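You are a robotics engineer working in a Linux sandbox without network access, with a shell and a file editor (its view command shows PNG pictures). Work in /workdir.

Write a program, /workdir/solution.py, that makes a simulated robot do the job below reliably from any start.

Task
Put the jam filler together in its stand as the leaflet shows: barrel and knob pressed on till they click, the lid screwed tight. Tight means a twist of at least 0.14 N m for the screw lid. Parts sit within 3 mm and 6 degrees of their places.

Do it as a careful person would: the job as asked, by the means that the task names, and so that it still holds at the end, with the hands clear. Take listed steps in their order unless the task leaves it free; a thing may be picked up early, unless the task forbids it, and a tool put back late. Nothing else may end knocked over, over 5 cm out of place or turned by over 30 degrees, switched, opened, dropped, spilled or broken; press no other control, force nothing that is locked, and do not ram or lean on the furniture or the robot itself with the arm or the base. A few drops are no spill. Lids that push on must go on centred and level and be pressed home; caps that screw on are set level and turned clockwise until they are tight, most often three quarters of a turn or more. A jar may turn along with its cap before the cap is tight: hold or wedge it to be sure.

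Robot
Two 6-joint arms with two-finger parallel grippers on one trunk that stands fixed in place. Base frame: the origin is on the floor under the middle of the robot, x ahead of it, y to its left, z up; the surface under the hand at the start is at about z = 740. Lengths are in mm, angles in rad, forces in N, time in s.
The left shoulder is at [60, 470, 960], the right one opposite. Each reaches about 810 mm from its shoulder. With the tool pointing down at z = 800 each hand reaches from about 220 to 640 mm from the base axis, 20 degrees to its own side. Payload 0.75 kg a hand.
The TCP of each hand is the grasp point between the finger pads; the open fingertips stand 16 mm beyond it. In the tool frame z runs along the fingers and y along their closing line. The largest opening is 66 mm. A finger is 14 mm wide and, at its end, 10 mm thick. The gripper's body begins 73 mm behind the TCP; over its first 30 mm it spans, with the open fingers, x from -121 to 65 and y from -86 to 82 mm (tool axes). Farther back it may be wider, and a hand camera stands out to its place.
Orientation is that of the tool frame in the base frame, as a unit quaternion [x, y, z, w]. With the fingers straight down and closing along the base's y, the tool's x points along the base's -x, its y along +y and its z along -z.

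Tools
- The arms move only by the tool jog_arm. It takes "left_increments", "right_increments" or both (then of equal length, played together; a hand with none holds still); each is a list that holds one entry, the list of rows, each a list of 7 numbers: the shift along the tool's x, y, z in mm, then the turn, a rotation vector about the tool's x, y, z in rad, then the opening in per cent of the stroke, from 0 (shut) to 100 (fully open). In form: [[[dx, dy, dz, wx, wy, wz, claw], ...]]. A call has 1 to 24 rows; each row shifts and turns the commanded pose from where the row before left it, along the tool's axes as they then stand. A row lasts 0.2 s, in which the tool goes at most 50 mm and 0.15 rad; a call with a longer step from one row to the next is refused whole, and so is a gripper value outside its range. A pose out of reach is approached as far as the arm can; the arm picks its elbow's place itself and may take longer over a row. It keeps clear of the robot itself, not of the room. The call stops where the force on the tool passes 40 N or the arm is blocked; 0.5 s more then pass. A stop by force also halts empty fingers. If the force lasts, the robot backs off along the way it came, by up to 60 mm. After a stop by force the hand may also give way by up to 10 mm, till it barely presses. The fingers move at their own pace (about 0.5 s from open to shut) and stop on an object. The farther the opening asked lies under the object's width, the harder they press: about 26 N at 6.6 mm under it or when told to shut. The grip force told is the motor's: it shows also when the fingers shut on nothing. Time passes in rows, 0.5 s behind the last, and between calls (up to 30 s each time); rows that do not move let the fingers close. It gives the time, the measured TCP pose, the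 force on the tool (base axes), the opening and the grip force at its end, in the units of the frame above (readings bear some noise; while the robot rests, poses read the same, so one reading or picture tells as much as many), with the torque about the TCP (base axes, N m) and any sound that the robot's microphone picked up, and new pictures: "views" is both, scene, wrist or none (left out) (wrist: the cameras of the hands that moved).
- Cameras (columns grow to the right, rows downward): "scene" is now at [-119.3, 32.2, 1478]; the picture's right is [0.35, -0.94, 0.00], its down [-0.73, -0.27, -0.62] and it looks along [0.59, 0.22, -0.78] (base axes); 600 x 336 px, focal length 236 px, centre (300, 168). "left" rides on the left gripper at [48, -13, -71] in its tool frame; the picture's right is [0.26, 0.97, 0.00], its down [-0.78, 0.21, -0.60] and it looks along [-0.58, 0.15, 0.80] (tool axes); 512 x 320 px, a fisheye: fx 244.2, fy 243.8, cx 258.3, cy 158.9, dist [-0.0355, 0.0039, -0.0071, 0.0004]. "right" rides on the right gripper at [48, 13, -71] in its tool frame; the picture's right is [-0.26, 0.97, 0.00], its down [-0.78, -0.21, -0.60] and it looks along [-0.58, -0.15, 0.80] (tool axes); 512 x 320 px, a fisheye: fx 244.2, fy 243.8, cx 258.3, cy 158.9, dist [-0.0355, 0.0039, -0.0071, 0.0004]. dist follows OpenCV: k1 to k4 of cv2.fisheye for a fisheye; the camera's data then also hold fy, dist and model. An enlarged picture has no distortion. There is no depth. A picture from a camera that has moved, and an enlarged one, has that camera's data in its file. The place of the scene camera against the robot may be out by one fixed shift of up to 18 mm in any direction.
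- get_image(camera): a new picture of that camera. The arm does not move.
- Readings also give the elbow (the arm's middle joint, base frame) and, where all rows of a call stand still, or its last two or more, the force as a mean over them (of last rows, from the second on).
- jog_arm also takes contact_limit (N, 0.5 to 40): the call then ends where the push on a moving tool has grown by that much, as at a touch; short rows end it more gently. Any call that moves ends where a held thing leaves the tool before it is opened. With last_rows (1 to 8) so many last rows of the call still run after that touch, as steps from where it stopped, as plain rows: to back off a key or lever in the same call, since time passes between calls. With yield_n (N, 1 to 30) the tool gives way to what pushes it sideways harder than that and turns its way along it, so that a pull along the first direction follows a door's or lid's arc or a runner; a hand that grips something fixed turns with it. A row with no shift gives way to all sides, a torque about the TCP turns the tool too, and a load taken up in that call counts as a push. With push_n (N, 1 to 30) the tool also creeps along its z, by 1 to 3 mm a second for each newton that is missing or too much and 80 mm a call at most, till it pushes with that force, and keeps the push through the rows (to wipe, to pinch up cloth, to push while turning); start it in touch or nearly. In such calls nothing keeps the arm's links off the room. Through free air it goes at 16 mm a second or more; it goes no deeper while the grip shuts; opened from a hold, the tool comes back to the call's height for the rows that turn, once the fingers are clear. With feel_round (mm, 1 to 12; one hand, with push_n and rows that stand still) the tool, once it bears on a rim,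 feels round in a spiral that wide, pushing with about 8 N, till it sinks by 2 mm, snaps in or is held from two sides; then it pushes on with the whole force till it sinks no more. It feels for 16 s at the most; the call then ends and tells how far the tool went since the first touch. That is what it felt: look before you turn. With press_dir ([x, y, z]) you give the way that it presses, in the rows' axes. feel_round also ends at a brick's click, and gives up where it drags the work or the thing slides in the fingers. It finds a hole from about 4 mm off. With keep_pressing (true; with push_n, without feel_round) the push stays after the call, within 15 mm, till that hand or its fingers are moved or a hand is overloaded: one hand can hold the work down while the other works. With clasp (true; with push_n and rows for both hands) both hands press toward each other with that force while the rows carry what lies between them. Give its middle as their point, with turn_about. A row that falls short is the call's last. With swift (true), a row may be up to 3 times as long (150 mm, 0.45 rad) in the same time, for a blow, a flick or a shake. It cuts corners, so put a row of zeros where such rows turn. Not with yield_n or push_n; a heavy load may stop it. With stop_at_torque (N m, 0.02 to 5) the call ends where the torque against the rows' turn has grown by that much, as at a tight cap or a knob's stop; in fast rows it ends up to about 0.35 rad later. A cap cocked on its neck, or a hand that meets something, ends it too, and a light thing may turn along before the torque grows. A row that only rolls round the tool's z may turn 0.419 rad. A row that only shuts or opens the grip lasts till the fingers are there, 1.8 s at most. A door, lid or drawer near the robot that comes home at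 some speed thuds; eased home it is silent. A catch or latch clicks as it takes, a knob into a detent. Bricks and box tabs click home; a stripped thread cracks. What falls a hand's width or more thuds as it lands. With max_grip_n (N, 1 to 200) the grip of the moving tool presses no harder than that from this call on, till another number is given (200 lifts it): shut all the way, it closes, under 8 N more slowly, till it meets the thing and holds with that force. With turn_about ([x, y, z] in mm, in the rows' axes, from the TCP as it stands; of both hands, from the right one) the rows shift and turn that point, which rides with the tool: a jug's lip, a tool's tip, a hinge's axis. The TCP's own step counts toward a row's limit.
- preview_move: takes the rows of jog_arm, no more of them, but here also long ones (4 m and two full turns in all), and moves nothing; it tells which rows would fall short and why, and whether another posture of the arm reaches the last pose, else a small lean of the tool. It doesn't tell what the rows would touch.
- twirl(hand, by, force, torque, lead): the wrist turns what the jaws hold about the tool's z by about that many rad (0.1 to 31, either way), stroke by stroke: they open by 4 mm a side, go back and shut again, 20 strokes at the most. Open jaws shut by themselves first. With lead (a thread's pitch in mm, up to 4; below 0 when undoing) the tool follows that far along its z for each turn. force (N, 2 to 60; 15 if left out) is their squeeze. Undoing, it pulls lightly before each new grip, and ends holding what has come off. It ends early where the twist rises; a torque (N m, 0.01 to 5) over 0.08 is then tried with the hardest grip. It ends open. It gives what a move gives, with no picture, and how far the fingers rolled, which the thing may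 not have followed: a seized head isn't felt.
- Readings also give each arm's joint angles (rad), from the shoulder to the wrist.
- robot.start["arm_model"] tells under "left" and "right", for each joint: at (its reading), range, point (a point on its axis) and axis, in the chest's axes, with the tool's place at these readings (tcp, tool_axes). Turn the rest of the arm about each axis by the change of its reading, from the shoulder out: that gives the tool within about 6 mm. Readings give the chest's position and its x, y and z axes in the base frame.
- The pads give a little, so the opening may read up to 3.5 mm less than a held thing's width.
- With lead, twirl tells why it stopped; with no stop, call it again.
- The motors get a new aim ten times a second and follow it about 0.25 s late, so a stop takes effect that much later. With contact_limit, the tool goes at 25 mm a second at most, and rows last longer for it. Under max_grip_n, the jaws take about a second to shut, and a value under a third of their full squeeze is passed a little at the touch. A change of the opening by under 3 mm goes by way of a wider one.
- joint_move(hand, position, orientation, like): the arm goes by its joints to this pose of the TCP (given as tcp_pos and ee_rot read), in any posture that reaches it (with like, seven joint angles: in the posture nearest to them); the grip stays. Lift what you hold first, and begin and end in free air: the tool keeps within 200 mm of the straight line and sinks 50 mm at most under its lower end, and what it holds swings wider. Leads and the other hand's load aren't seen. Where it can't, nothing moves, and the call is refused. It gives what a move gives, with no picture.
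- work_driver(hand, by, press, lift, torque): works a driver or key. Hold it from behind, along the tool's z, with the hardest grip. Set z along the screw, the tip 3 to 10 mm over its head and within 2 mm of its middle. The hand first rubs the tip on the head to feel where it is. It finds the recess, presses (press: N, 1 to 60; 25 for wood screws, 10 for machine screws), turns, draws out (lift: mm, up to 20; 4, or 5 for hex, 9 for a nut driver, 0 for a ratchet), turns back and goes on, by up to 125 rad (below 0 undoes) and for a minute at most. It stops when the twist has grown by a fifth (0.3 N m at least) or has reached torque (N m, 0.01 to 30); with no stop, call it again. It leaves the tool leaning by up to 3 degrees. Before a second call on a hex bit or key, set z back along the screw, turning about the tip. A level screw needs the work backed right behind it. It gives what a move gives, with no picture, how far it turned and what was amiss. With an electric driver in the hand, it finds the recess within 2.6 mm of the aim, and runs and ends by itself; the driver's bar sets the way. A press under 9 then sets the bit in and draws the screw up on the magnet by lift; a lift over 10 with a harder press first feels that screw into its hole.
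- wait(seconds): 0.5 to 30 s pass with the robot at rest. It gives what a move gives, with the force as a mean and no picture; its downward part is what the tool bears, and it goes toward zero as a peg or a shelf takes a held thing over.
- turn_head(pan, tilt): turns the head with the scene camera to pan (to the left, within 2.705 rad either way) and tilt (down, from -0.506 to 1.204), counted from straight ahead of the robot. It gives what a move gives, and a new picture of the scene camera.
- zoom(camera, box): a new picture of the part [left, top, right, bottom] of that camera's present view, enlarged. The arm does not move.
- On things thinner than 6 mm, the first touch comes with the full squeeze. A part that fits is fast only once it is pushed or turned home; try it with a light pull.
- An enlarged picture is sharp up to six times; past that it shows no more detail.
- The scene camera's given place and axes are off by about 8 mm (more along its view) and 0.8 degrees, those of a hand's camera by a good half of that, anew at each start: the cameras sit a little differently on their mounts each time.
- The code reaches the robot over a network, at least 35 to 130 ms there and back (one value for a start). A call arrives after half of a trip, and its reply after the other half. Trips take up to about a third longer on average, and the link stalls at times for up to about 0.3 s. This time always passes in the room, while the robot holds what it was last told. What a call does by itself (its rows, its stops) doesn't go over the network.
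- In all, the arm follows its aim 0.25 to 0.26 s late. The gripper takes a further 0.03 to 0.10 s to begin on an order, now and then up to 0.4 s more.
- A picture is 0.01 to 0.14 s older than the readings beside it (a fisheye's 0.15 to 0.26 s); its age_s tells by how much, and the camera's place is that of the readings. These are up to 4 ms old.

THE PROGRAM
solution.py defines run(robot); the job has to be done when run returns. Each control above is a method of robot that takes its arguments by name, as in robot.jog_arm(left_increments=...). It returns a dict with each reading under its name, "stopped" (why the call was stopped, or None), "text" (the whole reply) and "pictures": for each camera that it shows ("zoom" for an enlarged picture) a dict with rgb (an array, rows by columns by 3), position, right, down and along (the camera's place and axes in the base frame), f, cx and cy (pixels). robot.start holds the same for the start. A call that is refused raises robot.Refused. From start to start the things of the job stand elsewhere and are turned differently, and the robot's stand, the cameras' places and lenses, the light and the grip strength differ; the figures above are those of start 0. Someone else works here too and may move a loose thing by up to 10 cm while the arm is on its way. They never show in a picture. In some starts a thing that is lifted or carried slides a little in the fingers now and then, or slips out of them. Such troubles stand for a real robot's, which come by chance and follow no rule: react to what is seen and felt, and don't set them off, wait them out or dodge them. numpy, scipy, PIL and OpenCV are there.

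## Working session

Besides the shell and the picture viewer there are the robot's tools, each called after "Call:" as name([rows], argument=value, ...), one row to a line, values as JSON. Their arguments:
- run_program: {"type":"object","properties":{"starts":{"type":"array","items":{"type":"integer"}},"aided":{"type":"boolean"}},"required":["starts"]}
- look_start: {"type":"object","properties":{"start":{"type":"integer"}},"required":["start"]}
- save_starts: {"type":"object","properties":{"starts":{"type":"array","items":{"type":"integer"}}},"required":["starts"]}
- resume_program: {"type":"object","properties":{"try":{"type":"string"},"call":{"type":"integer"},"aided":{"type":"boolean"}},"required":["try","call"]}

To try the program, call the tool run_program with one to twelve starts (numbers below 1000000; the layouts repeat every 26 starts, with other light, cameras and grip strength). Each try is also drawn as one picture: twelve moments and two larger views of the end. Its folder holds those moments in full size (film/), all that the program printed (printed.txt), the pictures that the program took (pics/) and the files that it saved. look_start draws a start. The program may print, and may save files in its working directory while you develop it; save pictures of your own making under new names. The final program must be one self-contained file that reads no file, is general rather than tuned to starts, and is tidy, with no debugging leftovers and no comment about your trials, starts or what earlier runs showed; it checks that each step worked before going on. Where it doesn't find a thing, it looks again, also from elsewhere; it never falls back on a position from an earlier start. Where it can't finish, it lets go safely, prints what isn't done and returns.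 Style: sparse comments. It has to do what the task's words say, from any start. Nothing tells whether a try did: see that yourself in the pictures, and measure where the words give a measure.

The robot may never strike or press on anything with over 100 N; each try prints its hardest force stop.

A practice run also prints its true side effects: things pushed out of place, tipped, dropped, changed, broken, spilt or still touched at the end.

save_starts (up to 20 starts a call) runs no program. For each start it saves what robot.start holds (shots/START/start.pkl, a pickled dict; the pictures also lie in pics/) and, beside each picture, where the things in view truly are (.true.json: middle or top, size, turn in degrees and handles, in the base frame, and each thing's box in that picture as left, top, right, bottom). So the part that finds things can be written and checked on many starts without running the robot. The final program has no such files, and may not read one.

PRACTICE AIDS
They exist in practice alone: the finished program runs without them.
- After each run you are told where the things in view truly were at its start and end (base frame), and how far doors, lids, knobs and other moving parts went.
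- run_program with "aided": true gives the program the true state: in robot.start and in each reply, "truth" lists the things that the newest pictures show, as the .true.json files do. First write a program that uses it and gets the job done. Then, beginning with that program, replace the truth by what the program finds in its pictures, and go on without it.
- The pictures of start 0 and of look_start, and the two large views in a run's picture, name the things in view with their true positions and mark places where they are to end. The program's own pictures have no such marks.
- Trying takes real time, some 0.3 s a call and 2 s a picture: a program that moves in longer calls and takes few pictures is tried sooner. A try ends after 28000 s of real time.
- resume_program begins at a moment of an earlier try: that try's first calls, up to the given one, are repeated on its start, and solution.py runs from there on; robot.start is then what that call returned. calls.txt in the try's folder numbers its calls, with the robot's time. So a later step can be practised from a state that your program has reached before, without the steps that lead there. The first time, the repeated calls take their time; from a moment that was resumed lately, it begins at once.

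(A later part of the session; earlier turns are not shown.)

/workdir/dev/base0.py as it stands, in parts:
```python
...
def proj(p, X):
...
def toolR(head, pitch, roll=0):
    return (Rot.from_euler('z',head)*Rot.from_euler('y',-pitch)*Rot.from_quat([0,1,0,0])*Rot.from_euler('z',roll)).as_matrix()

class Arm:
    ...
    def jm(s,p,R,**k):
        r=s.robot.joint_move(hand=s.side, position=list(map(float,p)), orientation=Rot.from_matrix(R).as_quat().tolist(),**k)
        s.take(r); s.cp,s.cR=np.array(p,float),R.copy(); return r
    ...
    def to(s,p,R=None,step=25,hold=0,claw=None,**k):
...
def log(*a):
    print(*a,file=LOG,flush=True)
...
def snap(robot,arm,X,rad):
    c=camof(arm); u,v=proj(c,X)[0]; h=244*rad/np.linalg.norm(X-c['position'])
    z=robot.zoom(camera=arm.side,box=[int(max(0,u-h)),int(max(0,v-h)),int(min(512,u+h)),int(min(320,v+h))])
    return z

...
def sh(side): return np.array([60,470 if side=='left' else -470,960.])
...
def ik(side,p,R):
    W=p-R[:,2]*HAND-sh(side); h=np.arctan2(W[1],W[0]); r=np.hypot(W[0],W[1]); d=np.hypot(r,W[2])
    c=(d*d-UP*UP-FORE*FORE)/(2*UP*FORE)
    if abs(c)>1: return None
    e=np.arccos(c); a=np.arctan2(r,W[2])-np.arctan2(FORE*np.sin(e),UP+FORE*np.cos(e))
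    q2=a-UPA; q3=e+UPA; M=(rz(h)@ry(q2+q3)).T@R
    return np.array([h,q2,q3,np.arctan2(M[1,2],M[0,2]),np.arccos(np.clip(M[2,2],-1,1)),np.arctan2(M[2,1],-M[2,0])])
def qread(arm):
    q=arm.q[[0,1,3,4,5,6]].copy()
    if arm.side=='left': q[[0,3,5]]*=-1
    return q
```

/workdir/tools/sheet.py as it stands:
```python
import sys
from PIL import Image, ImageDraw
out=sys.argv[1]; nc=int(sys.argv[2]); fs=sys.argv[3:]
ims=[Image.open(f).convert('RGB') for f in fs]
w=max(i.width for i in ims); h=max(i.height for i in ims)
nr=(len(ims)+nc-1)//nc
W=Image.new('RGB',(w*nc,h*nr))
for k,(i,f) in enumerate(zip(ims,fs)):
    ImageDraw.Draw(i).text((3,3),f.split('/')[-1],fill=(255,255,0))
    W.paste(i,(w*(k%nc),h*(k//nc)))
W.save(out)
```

```bash
cd /workdir; python3 -c "import matplotlib; print(matplotlib.__version__)"; python3 - <<'E'
import numpy as np,glob
np.set_printoptions(precision=0,suppress=True,linewidth=200)
for d in sorted(glob.glob('runs/*/hyst.npy')):
    a=np.load(d).reshape(3,24,-1)
    for b in a:
        print(d,np.round(b[0,:6],2).tolist())
        for j in range(6): print('  ',j,' '.join('%4d'%x for x in np.round(1000*(b[:,6+j]-b[:,j]))))
E
```

```text
runs/008_start2/hyst.npy [0.69, 0.3, 1.62, 0.01, 0.85, 0.02]
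   0    1   -1   -2   -1   -3   -2    2    3    3    6    4    3    5    4    3    2    2    4    0   -2   -2   -1   -2   -2
   1   34   24   14    4    2    3   13   23   33   43   41   42   41   43   42   42   41   43   33   23   13    4    5    3
   2   -3   -3   -4    2    1   -1    8   12    8   13   14   12   15    8   12   16   17   13    3    2    4   -3   -4    2
   3    1   -2   -3   -5   -2   -7    3    2    2    0    4    6    2   -2    4    4    5    1   -9   -5   -3   -6    0   -3
   4   -3   -1    5   -3   -5   -4    6    7   12    6    2    7    5    8   11    7    5   11   -1   -4   -5   -1   -2   -7
   5   -5   -8   -3   -2   -5   -3   -2    0    3    6    3    3    4    4    0   -1   -3    0    1   -1    0    2   -8   -6
runs/008_start2/hyst.npy [0.53, 0.0, 1.97, 0.01, 1.2, 0.04]
   0    0   -4   -3   -5   -2   -2    2    4    4    5    4    4    5    3    4   -1    1    0   -4   -4   -3   -4   -4    2
   1   27   17    7    0   -1    3   13   23   33   36   36   35   35   36   34   35   36   32   21   11    2   -2    2    0
   2   -3   -2   -5   -3   -4   -7    3   11    9   10    9    9   12   10   11   11   10   15    5    2   -6   -1   -2   -3
   3   -3    1   -6   -2   -5   -4    1    0    1    1    2    5    0    4    4    3    5    6    1    0   -1   -3    1   -9
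   4   -1   -6   -2   -3   -3    1    4    4    8    8    8   11    5   10    7    9    8    2   -2   -5    4   -3   -2   -2
   5   -9   -6   -4   -5   -3   -6    2    5    8    8    4    5    8    6    7   -4   -1    0   -6   -7   -5   -7   -6    0
runs/008_start2/hyst.npy [0.69, 0.77, 0.95, 0.0, 0.85, 0.02]
   0   -2   -3   -3   -2   -2   -5   -1    0    2    4    3    2    4    3    2    2   -1    3   -1   -3   -4   -4   -1   -2
   1    9    8    8    7   11   10   20   30   40   50   56   57   53   60   58   55   58   58   48   38   28   18    8    5
   2    0    0   -3    0   -5   -5    2    8    6   11    9    6   15    0    9    8    8    5   -5   -1    7    6   -1    8
   3   -2   -2   -8   -9   -4   -1    3    6    2   -3    1    3   -3    4    1    1    9    3   -8   -4   -2    0   -5   -6
   4    0   -3   -1   -2    0   -3    7    8   11    9    8   11    6   14   10   11   11   16    2   -3   -6   -3    1   -6
   5   -7   -4   -2    4   -5   -4    1   -2   -2    8    4    0    6    1    7    3   -8    1    5   -4   -8   -1   -6   -2
runs/008_start5/hyst.npy [0.69, 0.3, 1.62, 0.01, 0.85, 0.02]
   0   -1   -1    2   -2   -1   -2    2    1    3    2    4    3    2    2    1    3    2    1   -3   -2   -2   -1   -2    0
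   1    4    6    5    4    4    3   13   25   33   43   44   45   43   43   42   43   43   43   33   23   13    3    3    3
   2   -3   -3   -6   -3   -3   -2    8   12    7   10   11   10   13   11   11   12   12   13    5    3   -3   -1   -4    0
   3   -6   -2   -9    2   -4    0    3    4   -2    3   -1    1    4    5    4    4    3    5    0   -5   -4   -7   -2   -8
   4   -3    3    1   -3   -1   -4    6    7   12   11    9    7    8   10   11    9    8   11   -1   -5    0   -1    0   -3
   5   -2    0    3   -6   -2   -3    4    3    4    2    9    5    2    0   -4   -1   -5   -7   -8   -4   -5   -3   -6    1
runs/008_start5/hyst.npy [0.53, 0.0, 1.97, 0.01, 1.2, 0.04]
   0   -2   -4   -4   -3   -2   -2    0    2   -1    3    4    4    1    3    2    1    3    4   -2   -3   -3    0   -4   -1
   1   23   13    3    0    1    0   10   20   30   33   36   33   33   32   34   33   33   31   21   11    1    1    2    0
   2   -8   -8   -7   -7   -4   -2    8   11   16   12   11   12   12   15   13   11   12   15    3   -5   -6   -2   -7   -5
   3   -1   -3    0   -2   -3   -1    1    5    5    1    0   -3    5    1    2    3    3    4   -4    0   -1   -4    1   -5
   4   -1   -1   -2   -2   -3   -6    6    9    3    8    9   11    8    6    9   10    8    6   -6    2   -1   -3    1   -5
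   5   -7   -3   -6   -7   -7   -3    0    2    1    6    5    7    3    7    2    0    3    4   -1   -6   -7   -3  -10   -4
runs/008_start5/hyst.npy [0.69, 0.77, 0.95, 0.0, 0.85, 0.02]
   0   -2   -3   -1   -5   -4   -3    1    3    2    3    1    2    1    1    2    2    1    1   -3   -3   -4   -2   -5   -3
   1    5    6    6    7    7    8   21   31   41   51   58   57   59   58   58   61   57   60   50   38   28   18    8    7
   2    3    4   -1    0    4   -1    5   14   15   11    9    6    2    9    3    3    9    4    6    3   -2   -5    1    3
   3   -7   -3   -6    3    2   -1    5    1    2    0    5   -1    1    4   -2    3    9    2   -1    1   -2   -2    2   -4
   4   -4   -3   -3   -1   -5   -3   14    5    6   11   10    6   11    9    8   15    9   14   -1   -3   -2    0   -8   -6
   5    4   -1    1   -9   -5   -4   -1    9    5    4   -1    7    3    1   -1    3   -4    2   -8   -4  -10   -3  -11   -2Traceback (most recent call last):
  File "<string>", line 1, in <module>
    import matplotlib; print(matplotlib.__version__)
    ^^^^^^^^^^^^^^^^^
ModuleNotFoundError: No module named 'matplotlib'
```

```bash
cd /workdir; cat > /tmp/e.py <<'E'
def run(robot):
    L=Arm(robot,'left'); R=Arm(robot,'right')
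    L.jm([290,540,1080],toolR(0.3,0))
    R.jm([290,-540,1080],toolR(-0.3,0))
    r=robot.turn_head(pan=0.0,tilt=0.88)
    p=r['pictures']['scene']
    uv=proj(p,np.array([[x,y,z] for x in (255,720) for y in (-360,530) for z in (740,800)]))
    lo,hi=uv.min(0),uv.max(0); mid=np.round((lo+hi)/2); 
    k=int(np.ceil(max((hi-lo)/2/[25,14]))); w,h=25*k,14*k
    tiles=[]
    for j in (-1,0):
        for i in (-1,0):
            z=robot.zoom(camera='scene',box=[int(mid[0]+i*w),int(mid[1]+j*h),int(mid[0]+i*w+w),int(mid[1]+j*h+h)])
            tiles.append(z['pictures']['zoom'])
    log(lo,hi,k,[(t['f'],t['cx'],t['cy']) for t in tiles],p['position'],p['f'])
    pickle.dump((p,tiles,r['truth'],z.get('truth')),open('head.pkl','wb'))
E
cat dev/base0.py /tmp/e.py > solution.py
```

```text
(no output)
```

Call:
run_program(starts=[0,4,8,22], aided=true)

```text
start 0: the program ran to its end; ended at 6 s after 7 calls; force stops 0; side effects: none; picture: runs/009_start0/film.png
truly, at the start (base frame, mm): filler stand middle [434.0, -158.0, 782.0], turned -121.0 degrees; long nozzle middle [534.0, 315.0, 781.0], turned 104.0 degrees; piston middle [477.0, -25.0, 796.0], turned 44.0 degrees; stop collar middle [600.0, 58.0, 751.0], turned -106.0 degrees; barrel middle [338.0, 176.0, 763.0], turned 79.0 degrees; screw lid middle [389.0, 319.0, 751.0], turned 1.0 degrees; knob middle [353.0, 69.0, 751.0], turned 69.0 degrees; drying board middle [501.0, 160.0, 777.0], turned -93.0 degrees
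truly, at the end (base frame, mm): filler stand middle [434.0, -158.0, 782.0], turned -121.0 degrees; long nozzle middle [534.0, 315.0, 781.0], turned 104.0 degrees; piston middle [477.0, -25.0, 796.0], turned 44.0 degrees; stop collar middle [600.0, 58.0, 751.0], turned -106.0 degrees; barrel middle [338.0, 176.0, 763.0], turned 79.0 degrees; screw lid middle [389.0, 319.0, 751.0], turned 1.0 degrees; knob middle [353.0, 69.0, 751.0], turned 69.0 degrees

start 4: the program ran to its end; ended at 6 s after 7 calls; force stops 0; side effects: none; picture: runs/009_start4/film.png
truly, at the start (base frame, mm): filler stand middle [491.0, -142.0, 782.0], turned -17.0 degrees; long nozzle middle [658.0, 75.0, 781.0], turned -42.0 degrees; piston middle [346.0, 312.0, 744.0], turned 118.0 degrees; stop collar middle [557.0, 357.0, 746.0], turned 151.0 degrees; barrel middle [408.0, 130.0, 780.0], turned -111.0 degrees; screw lid middle [524.0, 47.0, 756.0], turned -93.0 degrees; knob middle [436.0, 45.0, 751.0], turned 90.0 degrees; drying board middle [540.0, 200.0, 777.0], turned -90.0 degrees
truly, at the end (base frame, mm): filler stand middle [491.0, -142.0, 782.0], turned -17.0 degrees; long nozzle middle [658.0, 75.0, 781.0], turned -42.0 degrees; piston middle [346.0, 312.0, 744.0], turned 118.0 degrees; stop collar middle [557.0, 357.0, 746.0], turned 151.0 degrees; barrel middle [408.0, 130.0, 780.0], turned -111.0 degrees; screw lid middle [524.0, 47.0, 756.0], turned -93.0 degrees; knob middle [436.0, 45.0, 751.0], turned 90.0 degrees

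start 8: the program ran to its end; ended at 5 s after 7 calls; force stops 0; side effects: none; picture: runs/009_start8/film.png
truly, at the start (base frame, mm): filler stand middle [514.0, -247.0, 782.0], turned 127.0 degrees; long nozzle middle [502.0, 180.0, 790.0], turned 32.0 degrees; piston middle [610.0, 27.0, 766.0], turned -62.0 degrees; stop collar middle [339.0, 79.0, 753.0], turned -119.0 degrees; barrel middle [302.0, 210.0, 780.0], turned 16.0 degrees; screw lid middle [420.0, 322.0, 751.0], turned -24.0 degrees; knob middle [349.0, -121.0, 751.0], turned 106.0 degrees; drying board middle [440.0, 150.0, 777.0], turned -90.0 degrees; filler leaflet middle [751.0, -22.0, 873.0], turned -86.0 degrees
truly, at the end (base frame, mm): filler stand middle [514.0, -247.0, 782.0], turned 127.0 degrees; long nozzle middle [502.0, 180.0, 790.0], turned 32.0 degrees; piston middle [610.0, 27.0, 766.0], turned -62.0 degrees; stop collar middle [339.0, 79.0, 753.0], turned -119.0 degrees; barrel middle [302.0, 210.0, 780.0], turned 16.0 degrees; screw lid middle [420.0, 322.0, 751.0], turned -24.0 degrees; knob middle [349.0, -121.0, 751.0], turned 106.0 degrees

start 22: the program ran to its end; ended at 6 s after 7 calls; force stops 0; side effects: none; picture: runs/009_start22/film.png
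truly, at the start (base frame, mm): filler stand middle [551.0, -173.0, 782.0], turned 12.0 degrees; long nozzle middle [379.0, 118.0, 781.0], turned -55.0 degrees; piston middle [462.0, 433.0, 752.0], turned 4.0 degrees; stop collar middle [563.0, 114.0, 755.0], turned -135.0 degrees; barrel middle [629.0, 373.0, 763.0], turned 133.0 degrees; screw lid middle [352.0, 312.0, 751.0], turned -90.0 degrees; knob middle [499.0, 17.0, 751.0], turned -20.0 degrees; drying board middle [490.0, 200.0, 777.0], turned -90.0 degrees; filler leaflet middle [770.0, 22.0, 873.0], turned -88.0 degrees
truly, at the end (base frame, mm): filler stand middle [551.0, -173.0, 782.0], turned 12.0 degrees; long nozzle middle [379.0, 118.0, 781.0], turned -55.0 degrees; piston middle [462.0, 433.0, 752.0], turned 4.0 degrees; stop collar middle [563.0, 114.0, 755.0], turned -135.0 degrees; barrel middle [629.0, 373.0, 763.0], turned 133.0 degrees; screw lid middle [352.0, 312.0, 751.0], turned -90.0 degrees; knob middle [499.0, 17.0, 751.0], turned -20.0 degrees
```

```bash
cd /workdir; cat runs/009*/log.txt; python3 - <<'E'
import pickle,glob,numpy as np
from PIL import Image
fs=[]
for f in sorted(glob.glob('runs/009*/head.pkl')):
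    p,t,tr,_=pickle.load(open(f,'rb'))
    m=np.vstack([np.hstack([t[0]['rgb'],t[1]['rgb']]),np.hstack([t[2]['rgb'],t[3]['rgb']])])
    Image.fromarray(m[:, :900]).save('/tmp/m_%s.png'%f.split('/')[1])
E
python3 tools/sheet.py /tmp/a.png 2 /tmp/m_009*
```

```text
[134.54 121.31] [411.9  223.55] 6 [(944.2, 708.0, 320.0), (944.2, 108.0, 320.0), (944.2, 708.0, -16.0), (944.2, 108.0, -16.0)] [-112.2   -0.2 1479.6] 236.1
[132.63 120.3 ] [414.29 224.2 ] 6 [(959.5, 708.0, 320.0), (959.5, 108.0, 320.0), (959.5, 708.0, -16.0), (959.5, 108.0, -16.0)] [-112.3    0.2 1479.6] 239.9
[157.79 128.21] [395.99 216.12] 5 [(972.9, 710.4, 316.8), (972.9, 110.4, 316.8), (972.9, 710.4, -19.2), (972.9, 110.4, -19.2)] [-112.1   -0.2 1479.8] 202.7
[146.   124.67] [404.67 219.79] 6 [(880.7, 700.0, 320.0), (880.7, 100.0, 320.0), (880.7, 700.0, -16.0), (880.7, 100.0, -16.0)] [-112.1    0.1 1479.7] 220.2
```

View /tmp/a.png

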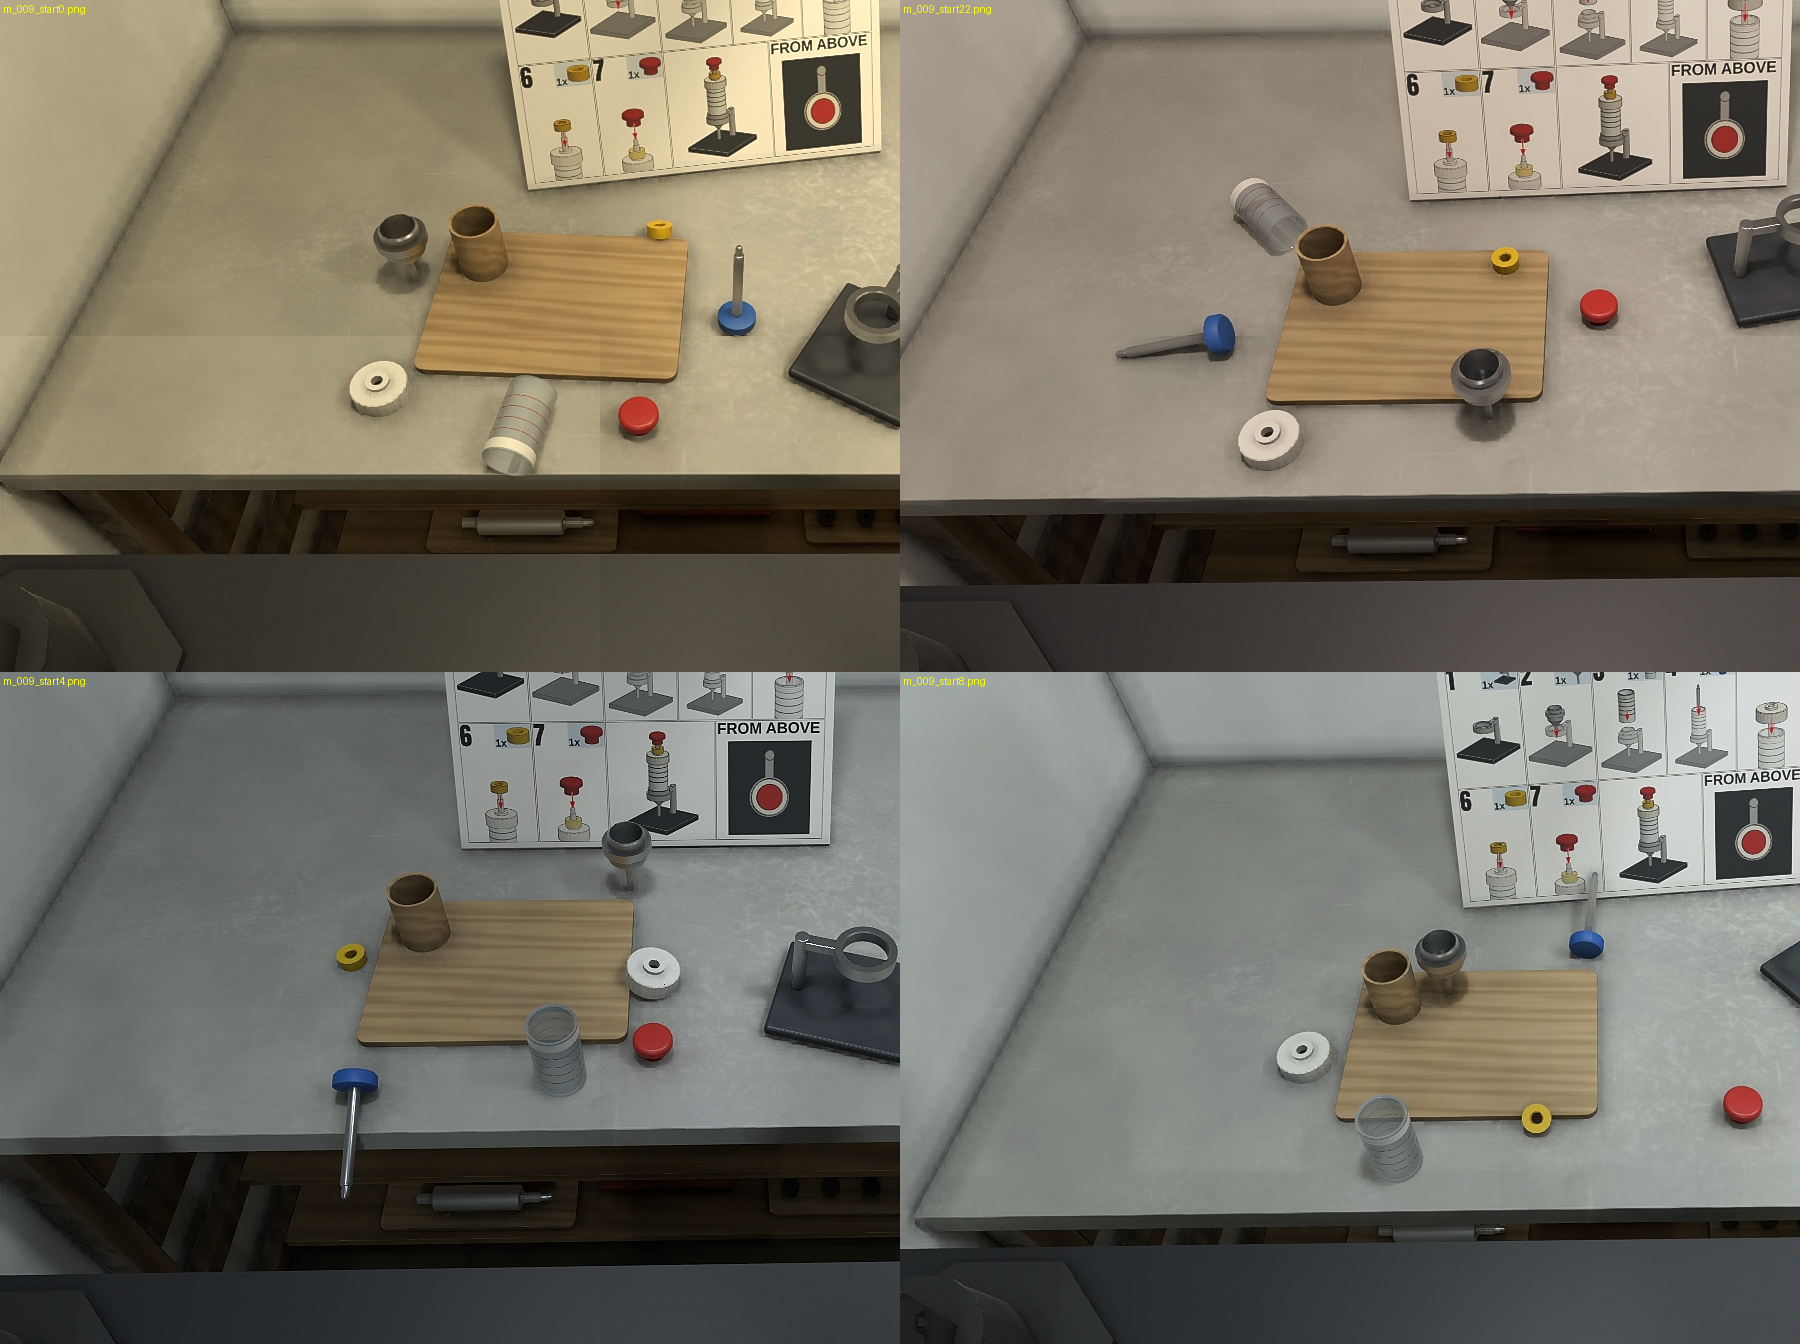

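```bash
cd /workdir; cat > /tmp/e.py <<'E'
def run(robot):
    L=Arm(robot,'left'); R=Arm(robot,'right')
    T={t['name']:np.array(t['centre']) for t in robot.start['truth']}
    L.jm([290,540,1080],toolR(0.3,0))
    R.jm([290,-540,1080],toolR(-0.3,0))
    r=robot.turn_head(pan=0.0,tilt=0.88)
    T.update({t['name']:np.array(t['centre']) for t in r['truth']})
    data=[]
    rng=np.random.default_rng(1)
    def view(arm,name,rad,dist,pitch,dh=0,roll=0,zmin=895,off=(0,0,0)):
        X=T[name]+off; d=X-sh(arm.side); head=np.arctan2(d[1],d[0])+dh
        Rm=toolR(head,pitch,roll)
        sg=1 if arm.side=='left' else -1
        al=Rm@[-0.58,0.15*sg,0.8]; al=al+0.15*(Rm@[0.78,-0.21*sg,0.6]); al/=np.linalg.norm(al)
        p=X-al*dist-Rm@[48,-13*sg,-71]
        p[2]=max(p[2],zmin)
        q=ik(arm.side,p,Rm)
        if q is None or q[4]<0.3 or q[4]>2.1 or abs(q[5])>3: log('skip',name,p); return
        arm.to(p,Rm,step=35); arm.to(arm.cp+(p-arm.p))
        z=snap(robot,arm,X,rad)
        for t in z.get('truth',[]): T[t['name']]=np.array(t['centre'])
        data.append(dict(name=name,side=arm.side,pic=z['pictures']['zoom'],p=arm.p,R=arm.R,q=qread(arm),truth=z.get('truth'),cp=arm.cp,cR=arm.cR))
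        pickle.dump(data,open('hand.pkl','wb'))
    for arm in (R,L):
        arm.to([350,-200 if arm is R else 200,1000],toolR(0.7 if arm is R else -0.7,0.3),step=35)
        for pitch,dh,roll,dist in [(0.3,0,0,220),(0.3,0,0,300),(0.6,0,0,300),(0.45,0.4,0,260),(0.45,-0.4,0,260),(0.1,0,0,260),(0.2,0,0.8,240),(0.2,0,-0.8,240),(0.3,0,0,220),(0.3,0,0,380),(-0.2,0,0,300)]:
            view(arm,'filler stand',120,dist,pitch,dh,roll)
        if arm is R:
            for n in ('stop collar','barrel'): view(R,n,60,170,0.4,zmin=860)
            view(R,'filler stand',55,150,0.3,zmin=880,off=(0,0,35))
            R.to([290,-540,1080],toolR(-0.3,0),step=35)
    for n in ('screw lid','piston','knob','long nozzle','barrel'):
        view(L,n,60 if n!='piston' else 80,190,0.2)
        view(L,n,60 if n!='piston' else 80,230,0.5)
E
cat dev/base0.py /tmp/e.py > solution.py
```

```text
(no output)
```

Call:
run_program(starts=[15,28], aided=true)

```text
start 15: the program ran to its end; ended at 91 s after 93 calls; force stops 0; side effects: none; picture: runs/010_start15/film.png
truly, at the start (base frame, mm): filler stand middle [382.0, 7.0, 782.0], turned 179.0 degrees; long nozzle middle [354.0, 206.0, 790.0], turned -72.0 degrees; piston middle [545.0, -75.0, 796.0], turned 46.0 degrees; stop collar middle [582.0, 339.0, 746.0], turned 101.0 degrees; barrel middle [461.0, 222.0, 789.0], turned 131.0 degrees; screw lid middle [306.0, 296.0, 751.0], turned -64.0 degrees; knob middle [374.0, 376.0, 760.0], turned 27.0 degrees; drying board middle [440.0, 250.0, 777.0], turned -90.0 degrees
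truly, at the end (base frame, mm): filler stand middle [382.0, 7.0, 782.0], turned 179.0 degrees; long nozzle middle [354.0, 206.0, 790.0], turned -72.0 degrees; piston middle [545.0, -75.0, 796.0], turned 46.0 degrees; stop collar middle [582.0, 339.0, 746.0], turned 101.0 degrees; barrel middle [461.0, 222.0, 789.0], turned 131.0 degrees; screw lid middle [306.0, 296.0, 751.0], turned -64.0 degrees; knob middle [374.0, 376.0, 760.0], turned 27.0 degrees; drying board middle [440.0, 250.0, 777.0], turned -90.0 degrees

start 28: the program ran to its end; ended at 103 s after 105 calls; force stops 0; side effects: none; picture: runs/010_start28/film.png
truly, at the start (base frame, mm): filler stand middle [344.0, 18.0, 782.0], turned -162.0 degrees; long nozzle middle [561.0, 303.0, 781.0], turned 37.0 degrees; piston middle [317.0, 232.0, 796.0], turned -161.0 degrees; stop collar middle [556.0, -51.0, 746.0], turned -162.0 degrees; barrel middle [558.0, 28.0, 780.0], turned 56.0 degrees; screw lid middle [306.0, 156.0, 751.0], turned -63.0 degrees; knob middle [526.0, 195.0, 760.0], turned 173.0 degrees; drying board middle [440.0, 250.0, 777.0], turned -90.0 degrees; filler leaflet middle [722.0, 106.0, 873.0], turned -91.0 degrees
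truly, at the end (base frame, mm): filler stand middle [344.0, 18.0, 782.0], turned -162.0 degrees; long nozzle middle [561.0, 303.0, 781.0], turned 37.0 degrees; piston middle [317.0, 232.0, 796.0], turned -161.0 degrees; stop collar middle [556.0, -51.0, 746.0], turned -162.0 degrees; barrel middle [558.0, 28.0, 780.0], turned 56.0 degrees; screw lid middle [306.0, 156.0, 751.0], turned -63.0 degrees; knob middle [526.0, 195.0, 760.0], turned 173.0 degrees; drying board middle [440.0, 250.0, 777.0], turned -90.0 degrees; filler leaflet middle [722.0, 106.0, 873.0], turned -91.0 degrees
```

```bash
cd /workdir; cat runs/010*/log.txt; python3 - <<'E'
import pickle,glob,numpy as np
from PIL import Image
D=pickle.load(open('runs/010_start15/hand.pkl','rb'))
W=Image.new('RGB',(7*256,5*256))
for i,d in enumerate(D[:35]): W.paste(Image.fromarray(d['pic']['rgb']).resize((256,256)).rotate(180),(256*(i%7),256*(i//7)))
W.save('/tmp/a.png')
E
```

```text
skip filler stand [ 261.21 -132.27  895.  ]
skip filler stand [336.02 -21.45 989.23]
skip stop collar [544.6  293.84 860.  ]
skip barrel [425.8 175.1 860. ]
skip filler stand [259.29 144.58 895.  ]
skip piston [499.87 -38.26 895.  ]
skip filler stand [ 232.77 -129.01  895.  ]
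skip filler stand [227.84 161.16 895.  ]
```

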